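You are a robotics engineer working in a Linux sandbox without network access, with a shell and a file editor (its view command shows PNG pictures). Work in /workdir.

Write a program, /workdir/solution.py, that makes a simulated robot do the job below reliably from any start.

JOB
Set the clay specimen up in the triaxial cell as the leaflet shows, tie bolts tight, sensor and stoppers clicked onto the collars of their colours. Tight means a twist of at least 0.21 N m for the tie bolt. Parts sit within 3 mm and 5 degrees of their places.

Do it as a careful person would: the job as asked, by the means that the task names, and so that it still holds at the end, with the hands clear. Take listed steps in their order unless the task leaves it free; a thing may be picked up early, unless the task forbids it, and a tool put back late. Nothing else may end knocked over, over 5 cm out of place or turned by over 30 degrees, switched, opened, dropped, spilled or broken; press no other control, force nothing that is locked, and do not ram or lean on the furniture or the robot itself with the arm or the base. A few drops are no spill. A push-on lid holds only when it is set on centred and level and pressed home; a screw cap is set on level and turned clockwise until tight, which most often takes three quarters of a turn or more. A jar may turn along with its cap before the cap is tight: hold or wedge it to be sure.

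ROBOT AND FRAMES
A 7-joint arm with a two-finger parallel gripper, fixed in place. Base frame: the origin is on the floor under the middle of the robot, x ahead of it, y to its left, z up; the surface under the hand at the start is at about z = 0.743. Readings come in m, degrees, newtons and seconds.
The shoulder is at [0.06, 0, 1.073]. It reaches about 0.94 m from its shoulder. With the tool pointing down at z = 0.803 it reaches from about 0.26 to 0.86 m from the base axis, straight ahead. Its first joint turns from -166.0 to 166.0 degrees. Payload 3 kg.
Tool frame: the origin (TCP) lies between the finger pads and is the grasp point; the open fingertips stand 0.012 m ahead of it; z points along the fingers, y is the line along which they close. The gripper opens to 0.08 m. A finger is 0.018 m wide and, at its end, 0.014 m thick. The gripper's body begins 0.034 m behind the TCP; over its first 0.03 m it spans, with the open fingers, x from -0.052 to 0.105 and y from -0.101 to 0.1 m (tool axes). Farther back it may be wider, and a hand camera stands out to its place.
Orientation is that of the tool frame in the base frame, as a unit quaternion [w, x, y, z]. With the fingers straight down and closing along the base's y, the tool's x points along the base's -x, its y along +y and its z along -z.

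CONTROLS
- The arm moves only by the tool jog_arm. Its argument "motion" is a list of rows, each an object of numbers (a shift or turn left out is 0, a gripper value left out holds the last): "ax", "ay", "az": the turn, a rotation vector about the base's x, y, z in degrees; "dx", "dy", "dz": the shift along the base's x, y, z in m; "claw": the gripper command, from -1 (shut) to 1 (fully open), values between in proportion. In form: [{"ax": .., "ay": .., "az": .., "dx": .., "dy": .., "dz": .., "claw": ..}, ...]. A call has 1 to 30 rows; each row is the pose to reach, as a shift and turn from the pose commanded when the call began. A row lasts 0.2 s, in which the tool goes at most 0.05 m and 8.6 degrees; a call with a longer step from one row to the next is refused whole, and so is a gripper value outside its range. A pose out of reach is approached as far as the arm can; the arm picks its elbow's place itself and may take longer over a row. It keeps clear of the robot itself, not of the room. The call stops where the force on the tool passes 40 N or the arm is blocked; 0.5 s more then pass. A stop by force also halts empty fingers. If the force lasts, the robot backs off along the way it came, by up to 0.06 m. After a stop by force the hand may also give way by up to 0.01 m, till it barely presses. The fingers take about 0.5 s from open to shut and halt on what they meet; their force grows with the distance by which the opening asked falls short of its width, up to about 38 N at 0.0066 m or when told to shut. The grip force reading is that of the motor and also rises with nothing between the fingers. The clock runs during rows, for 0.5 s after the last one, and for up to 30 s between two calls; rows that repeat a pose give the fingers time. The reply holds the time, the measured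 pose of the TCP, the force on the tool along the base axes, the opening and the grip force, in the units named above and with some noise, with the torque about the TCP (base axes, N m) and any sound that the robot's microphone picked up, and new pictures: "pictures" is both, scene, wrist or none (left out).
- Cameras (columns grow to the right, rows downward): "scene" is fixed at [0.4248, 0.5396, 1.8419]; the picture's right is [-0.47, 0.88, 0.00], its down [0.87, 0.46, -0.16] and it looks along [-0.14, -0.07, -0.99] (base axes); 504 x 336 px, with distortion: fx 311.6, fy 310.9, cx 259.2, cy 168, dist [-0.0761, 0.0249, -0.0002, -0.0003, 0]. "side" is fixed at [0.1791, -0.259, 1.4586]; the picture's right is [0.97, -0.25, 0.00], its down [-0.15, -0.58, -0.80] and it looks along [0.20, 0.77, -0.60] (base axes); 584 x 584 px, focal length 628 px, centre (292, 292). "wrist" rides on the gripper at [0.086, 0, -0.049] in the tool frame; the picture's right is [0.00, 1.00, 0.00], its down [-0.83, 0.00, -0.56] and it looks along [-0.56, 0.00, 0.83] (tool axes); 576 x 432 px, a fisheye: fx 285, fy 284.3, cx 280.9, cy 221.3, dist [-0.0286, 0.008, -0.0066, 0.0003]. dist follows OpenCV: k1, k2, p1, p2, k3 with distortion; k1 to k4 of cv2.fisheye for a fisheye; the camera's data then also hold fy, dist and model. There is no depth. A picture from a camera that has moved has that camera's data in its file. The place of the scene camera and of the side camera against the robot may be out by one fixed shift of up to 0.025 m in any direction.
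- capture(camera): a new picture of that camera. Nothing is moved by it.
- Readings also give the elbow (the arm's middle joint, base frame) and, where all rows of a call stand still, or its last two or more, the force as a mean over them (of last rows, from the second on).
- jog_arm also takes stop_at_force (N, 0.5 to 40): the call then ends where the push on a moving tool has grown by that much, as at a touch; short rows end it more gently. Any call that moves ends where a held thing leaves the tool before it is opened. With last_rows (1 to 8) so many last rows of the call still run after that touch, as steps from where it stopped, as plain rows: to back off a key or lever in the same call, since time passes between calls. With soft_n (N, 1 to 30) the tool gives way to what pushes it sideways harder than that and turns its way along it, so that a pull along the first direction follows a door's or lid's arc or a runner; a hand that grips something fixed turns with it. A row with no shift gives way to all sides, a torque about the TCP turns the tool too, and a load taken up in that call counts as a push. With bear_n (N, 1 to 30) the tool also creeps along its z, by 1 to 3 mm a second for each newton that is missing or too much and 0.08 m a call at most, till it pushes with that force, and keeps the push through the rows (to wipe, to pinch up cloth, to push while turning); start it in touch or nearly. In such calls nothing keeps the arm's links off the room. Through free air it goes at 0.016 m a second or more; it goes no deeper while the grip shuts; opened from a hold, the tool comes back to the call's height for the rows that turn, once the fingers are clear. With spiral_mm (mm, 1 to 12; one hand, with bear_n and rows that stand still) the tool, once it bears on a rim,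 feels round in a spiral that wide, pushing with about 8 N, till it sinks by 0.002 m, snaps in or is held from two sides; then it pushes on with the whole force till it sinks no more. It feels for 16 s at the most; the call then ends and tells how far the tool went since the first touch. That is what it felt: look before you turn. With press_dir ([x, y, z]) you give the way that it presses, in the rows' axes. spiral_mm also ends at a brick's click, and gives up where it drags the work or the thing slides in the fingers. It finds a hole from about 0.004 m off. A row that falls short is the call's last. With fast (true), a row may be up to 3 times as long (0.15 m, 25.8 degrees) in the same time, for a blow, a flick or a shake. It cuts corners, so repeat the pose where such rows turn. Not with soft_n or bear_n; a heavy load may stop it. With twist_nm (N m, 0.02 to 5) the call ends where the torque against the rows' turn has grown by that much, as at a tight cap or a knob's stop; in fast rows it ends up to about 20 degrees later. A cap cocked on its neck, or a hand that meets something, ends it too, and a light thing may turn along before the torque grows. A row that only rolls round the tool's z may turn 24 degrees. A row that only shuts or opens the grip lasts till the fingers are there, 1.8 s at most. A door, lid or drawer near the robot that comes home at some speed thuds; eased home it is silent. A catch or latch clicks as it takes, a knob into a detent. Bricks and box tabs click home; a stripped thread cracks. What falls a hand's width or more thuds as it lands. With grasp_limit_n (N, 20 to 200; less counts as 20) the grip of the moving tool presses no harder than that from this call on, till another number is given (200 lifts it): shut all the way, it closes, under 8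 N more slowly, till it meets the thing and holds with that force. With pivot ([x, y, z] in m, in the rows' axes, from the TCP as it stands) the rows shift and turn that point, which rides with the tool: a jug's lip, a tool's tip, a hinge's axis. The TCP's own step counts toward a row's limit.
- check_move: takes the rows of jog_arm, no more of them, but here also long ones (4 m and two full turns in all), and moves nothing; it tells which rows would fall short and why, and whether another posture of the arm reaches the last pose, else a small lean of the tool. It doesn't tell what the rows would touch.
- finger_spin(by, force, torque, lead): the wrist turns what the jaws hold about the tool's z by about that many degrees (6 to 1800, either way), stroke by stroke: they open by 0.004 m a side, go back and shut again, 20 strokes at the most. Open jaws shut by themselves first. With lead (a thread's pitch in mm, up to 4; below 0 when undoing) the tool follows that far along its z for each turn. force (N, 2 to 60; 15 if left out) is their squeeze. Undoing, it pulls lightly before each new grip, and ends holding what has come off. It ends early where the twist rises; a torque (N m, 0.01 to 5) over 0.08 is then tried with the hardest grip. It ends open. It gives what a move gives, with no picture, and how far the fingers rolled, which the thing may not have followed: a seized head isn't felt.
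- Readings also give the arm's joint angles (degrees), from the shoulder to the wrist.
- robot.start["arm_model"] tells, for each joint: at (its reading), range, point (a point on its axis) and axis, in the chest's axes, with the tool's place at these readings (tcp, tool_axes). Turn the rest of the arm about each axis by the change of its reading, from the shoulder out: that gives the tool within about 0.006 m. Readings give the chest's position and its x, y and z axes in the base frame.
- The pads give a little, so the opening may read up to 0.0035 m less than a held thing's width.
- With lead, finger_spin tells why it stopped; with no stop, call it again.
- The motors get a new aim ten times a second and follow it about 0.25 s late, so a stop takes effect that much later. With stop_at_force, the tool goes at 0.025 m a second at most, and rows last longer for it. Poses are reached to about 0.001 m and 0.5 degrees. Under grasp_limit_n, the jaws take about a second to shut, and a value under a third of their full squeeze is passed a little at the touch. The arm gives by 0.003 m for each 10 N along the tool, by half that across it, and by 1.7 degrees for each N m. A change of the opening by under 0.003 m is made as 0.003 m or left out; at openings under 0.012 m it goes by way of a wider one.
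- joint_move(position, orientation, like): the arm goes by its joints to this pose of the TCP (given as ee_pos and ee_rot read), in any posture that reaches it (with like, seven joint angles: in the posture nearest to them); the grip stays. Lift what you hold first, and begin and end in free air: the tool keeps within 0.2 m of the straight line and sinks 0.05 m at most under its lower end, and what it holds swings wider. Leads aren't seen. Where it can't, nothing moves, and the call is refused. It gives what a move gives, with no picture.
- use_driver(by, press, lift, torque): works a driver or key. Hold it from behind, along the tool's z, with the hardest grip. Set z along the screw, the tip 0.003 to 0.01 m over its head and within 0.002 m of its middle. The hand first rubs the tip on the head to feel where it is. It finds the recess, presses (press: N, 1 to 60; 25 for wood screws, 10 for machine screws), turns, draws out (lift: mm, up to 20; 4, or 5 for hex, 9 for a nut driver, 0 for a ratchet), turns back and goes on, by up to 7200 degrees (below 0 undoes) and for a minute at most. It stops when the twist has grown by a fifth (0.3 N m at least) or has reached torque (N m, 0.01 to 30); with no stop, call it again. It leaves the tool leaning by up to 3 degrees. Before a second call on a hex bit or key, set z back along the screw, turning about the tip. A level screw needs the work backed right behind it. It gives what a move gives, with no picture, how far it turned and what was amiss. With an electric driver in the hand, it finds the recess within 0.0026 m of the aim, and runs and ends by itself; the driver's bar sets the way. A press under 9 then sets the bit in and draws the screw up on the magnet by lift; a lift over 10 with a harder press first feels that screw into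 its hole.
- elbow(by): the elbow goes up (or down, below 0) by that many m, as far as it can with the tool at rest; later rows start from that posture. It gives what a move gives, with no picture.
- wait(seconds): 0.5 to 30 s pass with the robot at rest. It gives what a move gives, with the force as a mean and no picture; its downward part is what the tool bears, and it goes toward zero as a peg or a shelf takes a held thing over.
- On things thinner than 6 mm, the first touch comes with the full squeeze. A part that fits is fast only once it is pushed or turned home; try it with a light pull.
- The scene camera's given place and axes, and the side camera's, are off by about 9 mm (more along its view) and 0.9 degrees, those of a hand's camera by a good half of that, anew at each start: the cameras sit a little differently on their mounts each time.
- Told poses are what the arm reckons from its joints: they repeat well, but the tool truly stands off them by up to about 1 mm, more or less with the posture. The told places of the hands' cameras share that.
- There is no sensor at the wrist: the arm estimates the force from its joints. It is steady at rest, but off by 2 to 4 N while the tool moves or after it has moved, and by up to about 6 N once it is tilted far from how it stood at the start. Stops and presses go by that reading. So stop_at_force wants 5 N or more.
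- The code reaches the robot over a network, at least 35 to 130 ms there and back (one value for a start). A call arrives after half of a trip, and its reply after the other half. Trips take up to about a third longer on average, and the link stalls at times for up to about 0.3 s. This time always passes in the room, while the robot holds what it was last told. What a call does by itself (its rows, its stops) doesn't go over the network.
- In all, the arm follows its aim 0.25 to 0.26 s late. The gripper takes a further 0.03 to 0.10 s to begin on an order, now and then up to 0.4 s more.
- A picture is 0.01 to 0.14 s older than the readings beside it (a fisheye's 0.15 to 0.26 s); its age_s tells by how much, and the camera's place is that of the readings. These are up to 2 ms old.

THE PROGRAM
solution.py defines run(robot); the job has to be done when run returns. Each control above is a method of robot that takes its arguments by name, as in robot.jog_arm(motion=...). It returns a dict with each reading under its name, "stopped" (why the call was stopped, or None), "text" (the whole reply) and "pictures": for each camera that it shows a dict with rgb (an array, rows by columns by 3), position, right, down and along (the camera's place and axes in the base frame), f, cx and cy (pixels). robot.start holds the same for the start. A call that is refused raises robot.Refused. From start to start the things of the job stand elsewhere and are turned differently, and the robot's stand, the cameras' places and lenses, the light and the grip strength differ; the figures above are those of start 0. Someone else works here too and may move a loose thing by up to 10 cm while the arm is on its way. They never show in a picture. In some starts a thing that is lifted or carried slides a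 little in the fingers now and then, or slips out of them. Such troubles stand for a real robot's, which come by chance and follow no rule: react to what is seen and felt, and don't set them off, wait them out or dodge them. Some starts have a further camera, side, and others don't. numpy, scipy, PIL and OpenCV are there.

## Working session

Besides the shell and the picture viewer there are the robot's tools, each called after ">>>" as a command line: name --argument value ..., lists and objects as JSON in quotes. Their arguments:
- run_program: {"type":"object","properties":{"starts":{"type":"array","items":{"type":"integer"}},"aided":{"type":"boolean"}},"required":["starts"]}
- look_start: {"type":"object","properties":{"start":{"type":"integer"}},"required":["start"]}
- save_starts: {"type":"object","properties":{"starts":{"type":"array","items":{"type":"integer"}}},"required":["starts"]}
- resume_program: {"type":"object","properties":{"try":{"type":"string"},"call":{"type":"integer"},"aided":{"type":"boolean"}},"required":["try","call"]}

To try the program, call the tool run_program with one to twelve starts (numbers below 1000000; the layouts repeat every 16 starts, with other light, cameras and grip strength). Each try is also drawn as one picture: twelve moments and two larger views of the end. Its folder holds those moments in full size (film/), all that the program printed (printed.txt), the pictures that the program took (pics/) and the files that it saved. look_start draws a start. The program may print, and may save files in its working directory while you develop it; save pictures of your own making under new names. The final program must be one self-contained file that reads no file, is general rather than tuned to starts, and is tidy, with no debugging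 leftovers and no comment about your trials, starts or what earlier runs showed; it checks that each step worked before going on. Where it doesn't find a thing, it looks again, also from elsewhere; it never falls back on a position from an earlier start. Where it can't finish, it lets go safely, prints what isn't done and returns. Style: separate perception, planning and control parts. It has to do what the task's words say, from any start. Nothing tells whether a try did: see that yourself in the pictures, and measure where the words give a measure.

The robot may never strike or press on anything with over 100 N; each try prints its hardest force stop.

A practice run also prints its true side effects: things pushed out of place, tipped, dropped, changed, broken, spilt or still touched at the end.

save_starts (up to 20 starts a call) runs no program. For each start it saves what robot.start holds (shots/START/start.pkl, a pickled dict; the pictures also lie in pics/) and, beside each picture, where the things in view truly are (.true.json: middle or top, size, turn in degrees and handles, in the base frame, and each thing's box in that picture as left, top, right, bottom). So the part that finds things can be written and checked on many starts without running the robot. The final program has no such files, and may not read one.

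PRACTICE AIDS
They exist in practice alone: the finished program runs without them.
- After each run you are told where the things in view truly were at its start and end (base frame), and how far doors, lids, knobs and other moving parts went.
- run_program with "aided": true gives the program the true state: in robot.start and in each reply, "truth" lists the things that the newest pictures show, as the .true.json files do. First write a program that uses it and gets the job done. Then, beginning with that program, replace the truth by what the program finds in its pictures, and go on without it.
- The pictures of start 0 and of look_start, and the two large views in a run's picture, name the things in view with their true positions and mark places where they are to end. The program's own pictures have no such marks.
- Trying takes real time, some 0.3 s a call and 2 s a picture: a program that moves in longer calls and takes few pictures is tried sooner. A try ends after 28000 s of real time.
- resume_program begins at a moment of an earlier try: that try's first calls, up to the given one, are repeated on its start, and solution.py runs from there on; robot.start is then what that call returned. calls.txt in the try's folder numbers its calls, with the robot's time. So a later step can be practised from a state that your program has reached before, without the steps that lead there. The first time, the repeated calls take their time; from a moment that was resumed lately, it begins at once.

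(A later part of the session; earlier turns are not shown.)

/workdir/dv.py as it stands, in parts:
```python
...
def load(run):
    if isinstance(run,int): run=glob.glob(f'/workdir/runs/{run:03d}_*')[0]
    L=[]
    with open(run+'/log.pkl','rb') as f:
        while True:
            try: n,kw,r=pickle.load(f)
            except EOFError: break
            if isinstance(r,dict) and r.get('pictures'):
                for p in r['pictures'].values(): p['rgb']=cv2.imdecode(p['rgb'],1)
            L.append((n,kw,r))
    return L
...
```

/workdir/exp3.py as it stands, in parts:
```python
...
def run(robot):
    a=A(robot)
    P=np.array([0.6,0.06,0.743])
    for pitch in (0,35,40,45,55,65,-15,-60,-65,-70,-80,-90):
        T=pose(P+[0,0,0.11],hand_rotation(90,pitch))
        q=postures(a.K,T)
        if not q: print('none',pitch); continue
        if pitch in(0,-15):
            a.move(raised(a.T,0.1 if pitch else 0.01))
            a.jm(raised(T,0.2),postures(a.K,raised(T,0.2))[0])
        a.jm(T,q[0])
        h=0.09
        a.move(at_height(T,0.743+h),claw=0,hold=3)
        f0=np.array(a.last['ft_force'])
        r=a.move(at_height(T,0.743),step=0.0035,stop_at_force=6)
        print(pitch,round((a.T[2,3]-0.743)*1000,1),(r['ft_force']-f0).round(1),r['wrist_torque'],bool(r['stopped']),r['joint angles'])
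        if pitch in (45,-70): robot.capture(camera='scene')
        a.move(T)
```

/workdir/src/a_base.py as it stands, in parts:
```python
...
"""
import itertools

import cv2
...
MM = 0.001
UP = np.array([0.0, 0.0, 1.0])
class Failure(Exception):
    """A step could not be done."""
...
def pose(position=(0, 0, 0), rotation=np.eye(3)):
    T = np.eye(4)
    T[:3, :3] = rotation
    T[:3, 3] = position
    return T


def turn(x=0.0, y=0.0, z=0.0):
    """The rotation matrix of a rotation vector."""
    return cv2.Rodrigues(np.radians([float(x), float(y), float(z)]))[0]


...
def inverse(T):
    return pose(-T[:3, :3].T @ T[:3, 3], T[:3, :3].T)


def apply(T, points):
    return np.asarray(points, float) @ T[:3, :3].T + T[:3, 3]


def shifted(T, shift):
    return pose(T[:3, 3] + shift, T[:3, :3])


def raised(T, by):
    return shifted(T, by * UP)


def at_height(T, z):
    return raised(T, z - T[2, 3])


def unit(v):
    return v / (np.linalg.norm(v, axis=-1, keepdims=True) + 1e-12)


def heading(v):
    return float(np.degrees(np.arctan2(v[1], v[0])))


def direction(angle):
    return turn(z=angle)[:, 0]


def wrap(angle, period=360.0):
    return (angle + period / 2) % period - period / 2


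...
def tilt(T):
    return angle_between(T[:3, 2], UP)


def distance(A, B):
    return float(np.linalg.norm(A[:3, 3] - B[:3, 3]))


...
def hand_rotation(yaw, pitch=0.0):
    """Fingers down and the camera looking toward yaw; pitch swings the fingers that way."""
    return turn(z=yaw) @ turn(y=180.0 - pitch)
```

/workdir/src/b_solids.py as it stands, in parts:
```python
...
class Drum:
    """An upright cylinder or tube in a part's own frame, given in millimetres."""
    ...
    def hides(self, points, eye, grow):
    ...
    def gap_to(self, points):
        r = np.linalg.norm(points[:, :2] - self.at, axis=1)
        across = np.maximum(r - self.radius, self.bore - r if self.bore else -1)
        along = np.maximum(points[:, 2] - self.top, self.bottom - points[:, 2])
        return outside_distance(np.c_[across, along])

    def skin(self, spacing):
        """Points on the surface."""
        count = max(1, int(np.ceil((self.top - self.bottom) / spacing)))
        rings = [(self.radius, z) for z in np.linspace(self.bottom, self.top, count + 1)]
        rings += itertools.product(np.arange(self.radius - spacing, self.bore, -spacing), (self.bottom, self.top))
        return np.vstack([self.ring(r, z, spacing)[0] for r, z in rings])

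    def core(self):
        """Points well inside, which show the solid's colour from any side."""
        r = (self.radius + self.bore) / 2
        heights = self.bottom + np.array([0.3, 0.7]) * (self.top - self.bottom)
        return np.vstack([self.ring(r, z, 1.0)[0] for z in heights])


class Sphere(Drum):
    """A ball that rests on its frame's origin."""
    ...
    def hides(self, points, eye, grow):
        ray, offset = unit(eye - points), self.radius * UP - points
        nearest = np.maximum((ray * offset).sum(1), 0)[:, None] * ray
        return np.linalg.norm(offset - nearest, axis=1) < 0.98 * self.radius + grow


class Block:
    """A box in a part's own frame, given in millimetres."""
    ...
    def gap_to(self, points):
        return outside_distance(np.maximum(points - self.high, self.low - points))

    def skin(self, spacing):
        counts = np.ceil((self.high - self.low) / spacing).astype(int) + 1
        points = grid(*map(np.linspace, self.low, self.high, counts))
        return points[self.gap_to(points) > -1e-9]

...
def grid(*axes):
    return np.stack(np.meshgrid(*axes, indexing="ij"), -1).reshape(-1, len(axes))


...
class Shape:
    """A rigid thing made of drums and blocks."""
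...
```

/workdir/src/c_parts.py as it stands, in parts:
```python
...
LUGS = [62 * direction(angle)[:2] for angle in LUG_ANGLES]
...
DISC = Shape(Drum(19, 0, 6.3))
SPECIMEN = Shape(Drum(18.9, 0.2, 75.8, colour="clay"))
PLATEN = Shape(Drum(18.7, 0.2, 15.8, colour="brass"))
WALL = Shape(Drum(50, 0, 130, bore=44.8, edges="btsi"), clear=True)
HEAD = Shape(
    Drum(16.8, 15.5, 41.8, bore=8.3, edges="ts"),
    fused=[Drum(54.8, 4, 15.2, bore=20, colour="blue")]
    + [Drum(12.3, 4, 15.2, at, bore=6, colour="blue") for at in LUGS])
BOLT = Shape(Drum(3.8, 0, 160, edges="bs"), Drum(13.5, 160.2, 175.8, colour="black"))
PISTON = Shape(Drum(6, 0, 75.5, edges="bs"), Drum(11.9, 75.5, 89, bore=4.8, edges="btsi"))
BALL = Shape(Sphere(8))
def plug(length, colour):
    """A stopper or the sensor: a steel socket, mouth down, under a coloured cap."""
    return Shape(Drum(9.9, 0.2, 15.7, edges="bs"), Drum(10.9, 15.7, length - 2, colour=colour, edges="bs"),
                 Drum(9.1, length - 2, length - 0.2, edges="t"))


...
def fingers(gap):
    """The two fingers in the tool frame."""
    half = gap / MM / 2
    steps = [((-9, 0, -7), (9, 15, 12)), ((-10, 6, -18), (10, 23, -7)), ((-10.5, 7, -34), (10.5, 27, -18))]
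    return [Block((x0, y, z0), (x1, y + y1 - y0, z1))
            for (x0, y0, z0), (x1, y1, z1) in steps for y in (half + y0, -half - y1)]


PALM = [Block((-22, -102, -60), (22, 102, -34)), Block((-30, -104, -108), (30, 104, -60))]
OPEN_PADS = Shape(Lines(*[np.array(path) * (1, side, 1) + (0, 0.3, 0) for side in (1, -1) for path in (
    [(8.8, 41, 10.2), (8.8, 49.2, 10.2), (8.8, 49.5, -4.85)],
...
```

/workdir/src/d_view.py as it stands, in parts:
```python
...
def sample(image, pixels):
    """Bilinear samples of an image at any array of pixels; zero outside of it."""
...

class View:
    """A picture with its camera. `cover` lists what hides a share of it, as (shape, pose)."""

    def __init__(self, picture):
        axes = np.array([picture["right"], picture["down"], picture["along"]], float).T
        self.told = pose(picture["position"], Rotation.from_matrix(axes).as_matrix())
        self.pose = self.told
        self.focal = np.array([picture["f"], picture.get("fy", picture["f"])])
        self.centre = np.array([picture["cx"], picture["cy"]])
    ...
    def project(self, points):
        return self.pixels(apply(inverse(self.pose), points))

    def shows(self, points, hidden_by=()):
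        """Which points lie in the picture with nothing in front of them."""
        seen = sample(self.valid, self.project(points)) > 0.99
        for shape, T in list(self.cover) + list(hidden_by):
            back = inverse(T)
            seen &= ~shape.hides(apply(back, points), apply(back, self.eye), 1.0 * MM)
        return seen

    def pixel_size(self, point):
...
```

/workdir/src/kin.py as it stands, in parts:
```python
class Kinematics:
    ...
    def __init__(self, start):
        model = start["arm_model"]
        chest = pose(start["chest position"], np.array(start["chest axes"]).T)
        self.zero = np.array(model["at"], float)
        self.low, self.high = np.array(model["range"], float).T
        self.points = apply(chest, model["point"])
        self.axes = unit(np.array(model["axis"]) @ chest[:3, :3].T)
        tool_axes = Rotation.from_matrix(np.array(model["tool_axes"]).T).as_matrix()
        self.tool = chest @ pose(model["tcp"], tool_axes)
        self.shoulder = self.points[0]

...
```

```bash
cd /workdir && git init -q 2>/dev/null; mkdir -p old && mv src/kin.py old/ && python3 - <<'EOF'
p='src/b_solids.py'; s=open(p).read()
s=s.replace('''    def skin(self, spacing):
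        return np.vstack([solid.skin(spacing) for solid in self.solids])
''','''    def skin(self, spacing):
        return np.vstack([solid.skin(spacing) for solid in self.solids])

    @functools.cached_property
    def points(self):
        return self.skin(10 * MM)

    @functools.cached_property
    def middle(self):
        return (self.points.min(0) + self.points.max(0)) / 2

    @functools.cached_property
    def radius(self):
        return np.linalg.norm(self.points - self.middle, axis=1).max()
''')
open(p,'w').write(s)
p='src/a_base.py'; s=open(p).read()
s=s.replace("import itertools\n","import functools\nimport itertools\nfrom dataclasses import dataclass, field\n")
open(p,'w').write(s)
EOF
cat > src/c_things.py <<'EOF'
@dataclass(eq=False)
class Thing:
    """Something on the bench. Its pose is None while it is not known."""

    name: str
    shape: Shape
    pose: np.ndarray = field(default=None, init=False)


@dataclass(eq=False)
class Part(Thing):
    """A part of the cell, and how it is handled. Sizes in millimetres, along its own axis."""

    length: float
    width: float  # between the fingers
    hold: float  # where the fingers take it
    seat: tuple  # its place in the cell base's frame
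    rise: float = 12  # how far over its seat it is free
    depth: float = 3  # how far ahead of the TCP the held point lies
    rim: float = 0  # how far from the axis it is held
    squeeze: float = 200  # N
    turns: tuple = tuple(range(0, 360, 15))  # the turns about the axis at which it fits
    reversible: bool = False
    rolls: bool = False  # it may lie on its side
    sure: float = 0.4  # the least match score at which it counts as seen
    carrier: Thing = field(default=None, init=False)  # what it stands on, if not the bench


HEAD_SEAT = 156
BOLT_SEAT = 11


def cell_parts():
    """The parts by their kind, in the leaflet's order."""
    def disc(name, height):
        return Part(name, DISC, 6.3, 38, 3.2, (0, 0, height), depth=9.6, reversible=True)

    def push_fit(name, length, colour, hold):
        return Part(name, plug(length, colour), length, 22, hold, None, rise=22, rolls=True, sure=0.35)

    return {
        "stack": [
            disc("lower porous disc", 44),
            Part("clay specimen", SPECIMEN, 76, 38, 60, (0, 0, 50.3), squeeze=20, reversible=True, rolls=True),
            disc("upper porous disc", 126.3),
            Part("top platen", PLATEN, 16, 38, 9, (0, 0, 132.6), depth=6, reversible=True)],
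        "wall": [Part("cell wall", WALL, 130, 5, 118, (0, 0, 30), rise=132, rim=47.4, reversible=True, rolls=True,
                      sure=0.2)],
        "head": [Part("cell head", HEAD, 42, 34, 31, (0, 0, HEAD_SEAT), turns=(0, 120, 240))],
        "bolts": [Part(f"tie bolt {number}", BOLT, 176, 28, 168.5, (*lug, BOLT_SEAT), rise=168, depth=6, rolls=True)
                  for number, lug in enumerate(LUGS, 1)],
        "piston": [Part("loading piston", PISTON, 89, 24, 82, (0, 0, 148.6), rise=57, rolls=True, sure=0.35)],
        "ball": [Part("steel ball", BALL, 16, 16, 8, (0, 0, 236), depth=8, sure=0.3)],
        "plugs": [push_fit("blue stopper", 38, "blue", 27), push_fit("pressure sensor", 52, "black", 34),
                  push_fit("red stopper", 38, "red", 27)],
    }


EOF
cat > src/g_plan.py <<'EOF'
# ======================================================================================
# Planning
# ======================================================================================

FREE = 25 * MM  # the clearance at which the hand counts as in free air
AMPLE = 40 * MM
JOINT_MARGIN = 6.0
LEAST_BEND = 30.0  # of the elbow: the arm is at full stretch just under this


class Kinematics:
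    """The arm's joints, from the robot's own description. Postures come in rows of seven."""

    def __init__(self, start):
        model = start["arm_model"]
        chest = pose(start["chest position"], np.array(start["chest axes"]).T)
        self.zero = np.array(model["at"], float)
        self.low, self.high = np.array(model["range"], float).T
        self.low[3] = max(self.low[3], LEAST_BEND)
        self.middle = (self.low + self.high) / 2
        self.points = apply(chest, model["point"])
        self.axes = unit(np.array(model["axis"]) @ chest[:3, :3].T)
        self.crosses = np.cross(np.eye(3), self.axes[:, None])
        tool_axes = Rotation.from_matrix(np.array(model["tool_axes"]).T).as_matrix()
        self.tool = chest @ pose(model["tcp"], tool_axes)
        self.shoulder = self.points[0]

    def forward(self, postures):
        """The tool's rotation and place, and a point on each joint's axis with that axis."""
        R, p = np.tile(np.eye(3), (len(postures), 1, 1)), 0.0
        points, axes = np.empty((2, len(postures), 7, 3))
        for i, K in enumerate(self.crosses):
            points[:, i], axes[:, i] = R @ self.points[i] + p, R @ self.axes[i]
            change = np.radians(postures[:, i] - self.zero[i])[:, None, None]
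            R = R @ (np.eye(3) + np.sin(change) * K + (1 - np.cos(change)) * (K @ K))
            p = points[:, i] - R @ self.points[i]
        return R @ self.tool[:3, :3], R @ self.tool[:3, 3] + p, points, axes

    def tool_pose(self, joints):
        R, p, _, _ = self.forward(joints[None])
        return pose(p[0], R[0])

    def links(self, joints):
        """The middles and radii of balls that cover the wrist and the forearm."""
        _, _, (points,), (axes,) = self.forward(joints[None])
        shares = grid([0, 0.15, 0.3, 0.45, 0.6, 0.8, 1], [-1, 0, 1])
        sideways = 0.072 * shares[:, 1:] * (1 - shares[:, :1]) * axes[5]
        return points[5] + shares[:, :1] * (points[3] - points[5]) + sideways, 0.062 + 0.05 * shares[:, 0]

    def bearing(self, point):
        return heading(np.asarray(point)[:2] - self.shoulder[:2])

    def margin(self, postures):
        return np.minimum(postures - self.low, self.high - postures).min(-1)

    def solve(self, goal, seeds):
        """The postures near the seeds that reach the goal, clear of the joints' ends."""
        postures = np.array(seeds, float)
        for _ in range(25):
            R, p, points, axes = self.forward(postures)
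            twist = 0.5 * np.cross(R, goal[:3, :3], axis=-2).sum(-1)
            error = np.c_[goal[:3, 3] - p, 0.3 * twist]
            there = np.linalg.norm(error, axis=1) < 3e-4
            if there.all():
                break
            J = np.concatenate([np.cross(axes, p[:, None] - points), 0.3 * axes], axis=2)
            step = np.degrees(J @ np.linalg.solve(J.swapaxes(1, 2) @ J + 1e-4 * np.eye(6), error[..., None]))[..., 0]
            step *= 25.0 / np.maximum(np.abs(step).max(1, keepdims=True), 25.0)
            postures = self.middle + wrap(postures + step - self.middle)
        return postures[there & (self.margin(postures) > JOINT_MARGIN)]

    def follow(self, goal, joints):
        """The posture that the arm comes to on a short way from these joints, or None."""
        return next(iter(self.solve(goal, [joints])), None)

    def strain(self, joints):
        return abs(joints[2]) / 40 + abs(joints[4]) / 120 + max(0.0, 25 - self.margin(joints)) / 10

    def postures(self, goal):
        """The postures that reach the goal, the easiest first."""
        bearing = self.bearing(apply(goal, (0, 0, -0.2)))
        roll = bearing - heading(goal[:3, 1]) + 90
        seeds = [(bearing - 0.6 * swing, 35, swing, 100, twist, 45, roll - twist)
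                 for swing in (0, 35, -35) for twist in (0, 70, -70, 135, -135)]
        return sorted((joints for joints in self.solve(goal, seeds) if abs(joints[2]) < 75), key=self.strain)


class Room:
    """The things to keep clear of, for one gap of the fingers and perhaps a load in them."""

    BODY = Shape(*PALM, *WRIST).skin(12 * MM)

    def __init__(self, arm, floor, things, gap, load=None):
        self.arm, self.floor = arm, floor
        self.things = [(shape, inverse(T), apply(T, shape.middle)) for shape, T in things]
        self.tips = Shape(*fingers(gap)).skin(5 * MM)
        self.load = self.tips if load is None else load

    def gap(self, points, radii=0.0):
        radii = np.broadcast_to(radii, len(points))
        least = min(AMPLE, (points[:, 2] - radii).min() - self.floor)
        for shape, back, middle in self.things:
            near = np.linalg.norm(points - middle, axis=1) - radii < shape.radius + max(least, 0)
            if near.any():
                least = min(least, (shape.gap_to(apply(back, points[near])) - radii[near]).min())
        return float(least)

    def finger_clearance(self, tool):
        return self.gap(apply(tool, self.tips))

    def body_clearance(self, tool, joints=None):
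        body = self.gap(apply(tool, self.BODY))
        return body if joints is None else min(body, self.gap(*self.arm.links(joints)))

    def clearances(self, tool, joints):
        return np.array([self.body_clearance(tool, joints), self.finger_clearance(tool),
                         self.gap(apply(tool, self.load))])


@dataclass
class Stance:
    """A pose of the tool with the posture for it."""

    tool: np.ndarray
    joints: np.ndarray


class Planner:
    """Chooses grasps, viewpoints and the ways between them. It moves nothing."""

    def __init__(self, start, scene):
        self.arm, self.scene = Kinematics(start), scene

    def room(self, gap, without=None, grip=None):
        """The room round the hand; with a grip, the part left out is the load."""
        load = None if grip is None else apply(grip, without.shape.points)
        return Room(self.arm, self.scene.floor, self.scene.known(without), gap, load)

    def inward(self, tool):
        return -direction(self.arm.bearing(tool[:3, 3]))

    # ---- ways

    def way_out(self, stance, room):
        """The stance in free air at the end of a straight way from this one, or None."""
        first = room.clearances(stance.tool, stance.joints)
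        if first.min() >= FREE:
            return stance
        back, inward = -stance.tool[:3, 2], self.inward(stance.tool)
        ways = [UP, back, UP + 0.5 * inward, UP + 2 * inward] + [UP + 0.6 * direction(a) for a in range(0, 360, 45)]
        for way in unit(np.array(ways)):
            joints = stance.joints
            for length in np.arange(0.01, 0.3, 0.01):
                tool = shifted(stance.tool, length * way)
                joints = self.arm.follow(tool, joints)
                if joints is None:
                    break
                gaps = room.clearances(tool, joints)
                if (gaps < np.minimum(first, 5 * MM) - 0.7 * MM).any():
                    break
                if gaps.min() >= FREE:
                    return Stance(tool, joints)
        return None

    def aloft(self, stance, height):
        """The posture over a stance at a height, drawn in as far as the reach asks; or None."""
        if stance.tool[2, 3] >= height:
            return stance.joints
        for pull in (0.0, 0.05, 0.1, 0.2):
            tool = shifted(at_height(stance.tool, height), pull * self.inward(stance.tool))
            joints = self.arm.follow(tool, stance.joints)
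            if joints is not None:
                return joints
        return None

    def swing_is_clear(self, start, end, room):
        count = int(np.abs(end - start).max() / 2) + 2
        for step, joints in enumerate(np.linspace(start, end, count + 1)):
            wanted = 0.7 * FREE if min(step, count - step) < 4 else FREE
            if room.clearances(self.arm.tool_pose(joints), joints).min() < wanted:
                return False
        return True

    def route(self, start, end, room):
        """The postures to swing through between two stances in free air."""
        for height in self.scene.bench + np.array([0.0, 0.12, 0.2, 0.28, 0.36, 0.44, 0.52]):
            stops = [start.joints, self.aloft(start, height), self.aloft(end, height), end.joints]
            if all(joints is not None for joints in stops):
                legs = [(a, b) for a, b in zip(stops, stops[1:]) if a is not b]
                if all(self.swing_is_clear(a, b, room) for a, b in legs):
                    return [joints for a, b in legs for joints in self.pieces(a, b)]
        raise Failure("there is no clear way for the hand")

    @staticmethod
    def pieces(start, end):
        return np.linspace(start, end, int(np.abs(end - start)[:6].max() / 40) + 2)[1:]

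    # ---- viewpoints

    def viewpoint(self, point, yaw, pitch, away, room, hidden_by=()):
        """A stance in free air from which the camera sees the point, as near the wish as can be."""
        changes = itertools.product(range(-180, 180, 15), (0, 10, 20, 30, -10), (0, 0.04, 0.08, 0.15), (0, 12, 24))
        scales = np.array([30, 10, 0.05, 12])
        for more_yaw, more_pitch, farther, aside in sorted(changes, key=lambda c: (np.abs(c) / scales).sum())[:900]:
            R = hand_rotation(yaw + more_yaw, pitch + more_pitch)
            sight = R @ self.scene.mount[:3, :3] @ turn(x=aside)[:, 2]
            eye = point - (away + farther) * sight
            tool = pose(eye - R @ self.scene.mount[:3, 3], R)
            if room.clearances(tool, None).min() < FREE or is_hidden(point[None], eye, hidden_by)[0]:
                continue
            for joints in self.arm.postures(tool)[:1]:
                if self.arm.strain(joints) < 2.5 and room.body_clearance(tool, joints) >= FREE:
                    return Stance(tool, joints)
        return None

    # ---- grasps

    def cramp(self, tool, room, rise):
        """A cost for how tight the hand's place is, there and on its way up; infinite if it hits."""
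        tools = [raised(tool, height) for height in np.linspace(0, rise, int(rise / 0.04) + 2)]
        tips = min(room.finger_clearance(T) for T in tools)
        body = min(room.body_clearance(T) for T in tools) if tips > 0.5 * MM else 0
        return np.inf if body < 1.5 * MM else 20 * MM / body + 1.5 * MM / tips

    def stance(self, tool, empty, loaded, rise):
        """A stance at the tool pose that the hand can reach and leave both empty and loaded."""
        for joints in self.arm.postures(tool)[:4]:
            above = self.arm.follow(raised(tool, rise), joints)
            if (above is not None and empty.gap(*self.arm.links(joints)) > 8 * MM
                    and self.way_out(Stance(tool, joints), empty)
                    and self.way_out(Stance(raised(tool, rise), above), loaded)):
                return Stance(tool, joints)
        return None

    def best_stances(self, options, part, rise):
        """Of (cost, tool, part's pose), the stances that work, cheapest first, with that pose."""
        queue = [(cost, number, 0, tool, T) for number, (cost, tool, T) in enumerate(options)]
        heapq.heapify(queue)
        others = self.room(opening(part), part)
        while queue:
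            cost, number, stage, tool, T = heapq.heappop(queue)
            if stage == 0:
                cost += self.cramp(tool, others, rise)
            elif stage == 1:
                cost += min(map(self.arm.strain, self.arm.postures(tool)), default=np.inf)
            else:
                empty = Room(self.arm, self.scene.floor, self.scene.known(part) + [(part.shape, T)], opening(part))
                if empty.clearances(tool, None).min() > 0.5 * MM:
                    stance = self.stance(tool, empty, self.room(part.width * MM, part, inverse(tool) @ T), rise)
                    if stance:
                        yield stance, T
                continue
            if np.isfinite(cost):
                heapq.heappush(queue, (cost, number, stage + 1, tool, T))

    def grasp_pose(self, part, yaw, pitch, side):
        """The tool's pose for a grasp; the fingers close square to the axis of a lying part."""
        if is_lying(part.pose):
            yaw += wrap(heading(part.pose[:3, 2]) - yaw, 180)
        R = hand_rotation(yaw, pitch)
        held = apply(part.pose, part.hold * MM * UP) + side * part.rim * MM * R[:, 1]
        tool = pose(held - part.depth * MM * R[:, 2], R)
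        lowest = apply(tool, Shape(*fingers(0)).skin(0.05))[:, 2].min()
        return raised(tool, max(0.0, self.scene.bench + 2 * MM - lowest))

    def grasps(self, part, to_stand_up=False):
        """Stances for taking the part, the best first, each with its (yaw, pitch, side)."""
        yaws, pitches = range(0, 360, 15), (0, 10, -10, 20, -20, 30, -30, 40)
        if is_lying(part.pose):
            yaws = heading(part.pose[:3, 2]) + np.array([0, 180])
        if to_stand_up:
            yaws, pitches = yaws[:1], (-52, -48)
        choices = list(itertools.product(yaws, pitches, (1, -1) if part.rim else (0,)))
        bearing = self.arm.bearing(part.pose[:3, 3])
        options = [(abs(pitch - pitches[0]) / 10 + abs(wrap(yaw - bearing)) / 360,
                    self.grasp_pose(part, yaw, pitch, side), part.pose) for yaw, pitch, side in choices]
        for stance, _ in self.best_stances(options, part, self.scene.lift(part)):
            yield stance, next(choice for choice, option in zip(choices, options) if option[1] is stance.tool)

    def setting(self, part, grip, places, rise):
        """The best stance for setting the held part at one of the places, with that place; or None."""
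        options = [(0.0, place @ inverse(grip), place) for place in places]
        return next(self.best_stances(options, part, rise), None)

    def grasp_for_seat(self, part):
        """A grasp with which the part can also be set on its seat, or None."""
        for stance, choice in itertools.islice(self.grasps(part, is_lying(part.pose)), 12):
            if self.setting(part, inverse(stance.tool) @ part.pose, self.scene.seats(part), part.rise * MM):
                return stance, choice
        return None


def opening(part):
    """The gap of the fingers on their way to and from a part."""
    return (part.width + 12) * MM


EOF
python3 - <<'EOF'
p='/workdir/src/c_parts.py'; s=open(p).read()
s=s.replace("OPEN_PADS =",'''WRIST = [
    Block((-52, -30, -110), (-22, 30, -45.5)),
    Block((22, -22, -110), (97, 22, -43)),
    Block((97, -22, -105), (116, 22, -58)),
    Block((-28, -100, -155), (28, 100, -108)),
    Drum(48, -290, -100)]
OPEN_PADS =''')
open(p,'w').write(s)
p='/workdir/src/a_base.py'; s=open(p).read()
s=s.replace("import itertools\n","import heapq\nimport itertools\n").replace("def distance(A, B):","def is_lying(T):\n    return 45 < tilt(T) < 135\n\n\ndef distance(A, B):")
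open(p,'w').write(s)
p='/workdir/src/d_view.py'; s=open(p).read()
s=s.replace('''        seen = sample(self.valid, self.project(points)) > 0.99
        for shape, T in list(self.cover) + list(hidden_by):
            back = inverse(T)
            seen &= ~shape.hides(apply(back, points), apply(back, self.eye), 1.0 * MM)
        return seen
''','''        inside = sample(self.valid, self.project(points)) > 0.99
        return inside & ~is_hidden(points, self.eye, list(self.cover) + list(hidden_by))
''').replace("class View:",'''def is_hidden(points, eye, things):
    """Which points have one of the things, given as (shape, pose), between them and the eye."""
    hidden = np.zeros(len(points), bool)
    rays = unit(points - eye)
    for shape, T in things:
        near = np.linalg.norm(np.cross(rays, apply(T, shape.middle) - eye), axis=1) < shape.radius + MM
        if near.any():
            back = inverse(T)
            hidden[near] |= shape.hides(apply(back, points[near]), apply(back, eye), MM)
    return hidden


class View:''')
open(p,'w').write(s)
from dv import *
for s in range(16):
    st=pickle.load(open(f'shots/{s}/start.pkl','rb')); print(s,st['ee_pos'],st['ee_rot'],st['joint angles'],list(st['pictures']))
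p=st['pictures']['wrist']; print({k:v for k,v in p.items() if k!='rgb'}); print(st.keys())
EOF
```

```text
0 [0.1601, 0.4759, 1.112] [0.0, 0.0, 1.0, 0.0] [77.7, -12.2, 0.4, 126.1, 0.1, 66.1, 78.1] ['scene', 'wrist', 'side']
1 [0.33, -0.2488, 1.0569] [0.0, 0.0, 1.0, 0.001] [-24.5, -32.8, -17.2, 151.4, -10.6, 60.7, -33.8] ['scene', 'wrist', 'side']
2 [0.3885, 0.1325, 1.1198] [0.0, 0.0, 1.0, 0.0] [20.2, -36.9, 1.5, 146.1, 0.9, 70.7, 21.1] ['scene', 'wrist', 'side']
3 [0.3967, 0.1054, 1.0793] [0.0, 0.0, 1.0, 0.0] [17.0, -35.6, 0.3, 151.3, 0.2, 64.4, 17.2] ['scene', 'wrist', 'side']
4 [0.4005, 0.0903, 1.0802] [0.0, 0.0, 1.0, 0.0] [14.8, -35.8, 0.1, 151.2, 0.0, 64.6, 14.8] ['scene', 'wrist', 'side']
5 [0.3454, 0.441, 1.0869] [0.001, 0.0, 1.0, 0.001] [56.8, -4.5, 0.3, 121.5, 0.0, 62.9, 57.0] ['scene', 'wrist', 'side']
6 [0.2227, -0.3273, 1.1328] [0.002, 0.001, 1.0, -0.001] [-62.1, -35.1, -1.3, 143.0, -0.7, 71.9, -62.9] ['scene', 'wrist', 'side']
7 [0.3501, 0.3357, 1.0904] [0.0, 0.0, 1.0, 0.0] [48.9, -18.8, 0.2, 135.9, 0.1, 62.9, 49.2] ['scene', 'wrist', 'side']
8 [0.4034, 0.0786, 1.0859] [0.001, 0.0, 1.0, 0.001] [12.7, -36.2, 0.1, 150.7, 0.1, 65.4, 12.8] ['scene', 'wrist', 'side']
9 [0.0331, 0.4397, 1.1481] [-0.001, 0.0, 1.0, 0.0] [55.3, -25.9, 32.7, 129.2, 14.3, 73.4, 81.3] ['scene', 'wrist', 'side']
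10 [0.4573, 0.0415, 1.1111] [0.0, 0.0, 1.0, 0.0] [4.8, -27.9, 1.1, 140.7, 0.5, 67.2, 5.5] ['scene', 'wrist', 'side']
11 [0.3935, 0.12, 1.1056] [0.001, 0.002, 1.0, 0.002] [18.2, -36.5, 1.2, 148.0, 1.0, 68.4, 19.0] ['scene', 'wrist', 'side']
12 [0.22, 0.4256, 1.0874] [0.0, 0.0, 1.0, 0.0] [69.0, -16.7, 0.3, 134.3, 0.1, 62.4, 69.3] ['scene', 'wrist', 'side']
13 [0.3591, 0.3546, 1.1276] [0.0, 0.0, 1.0, 0.0] [48.6, -16.7, 1.2, 128.3, 0.4, 68.4, 49.6] ['scene', 'wrist', 'side']
14 [0.3567, 0.3969, 1.1422] [0.0, 0.0, 1.0, 0.0] [53.1, -11.5, 0.1, 120.9, 0.0, 70.5, 53.2] ['scene', 'wrist', 'side']
15 [0.4469, 0.1065, 1.0489] [0.001, 0.001, 1.0, 0.001] [13.4, -24.2, 1.9, 147.1, 1.0, 57.0, 14.7] ['scene', 'wrist', 'side']
{'position': array([0.3619, 0.1058, 1.0973]), 'right': array([1.7e-03, 1.0e+00, 1.0e-04]), 'down': array([ 0.8263, -0.0015,  0.5632]), 'along': array([ 0.5632, -0.0009, -0.8263]), 'f': 285.0, 'cx': 280.9, 'cy': 221.3, 'fy': 284.3, 'dist': array([-0.0286,  0.008 , -0.0066,  0.0003]), 'model': 'fisheye', 'age_s': 0.171}
dict_keys(['stopped', 'text', 'time_s', 'ee_pos', 'ee_rot', 'ft_force', 'wrist_torque', 'finger_gap', 'gripper_force', 'joint angles', 'elbow', 'chest position', 'chest axes', 'pictures', 'arm_model'])
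```

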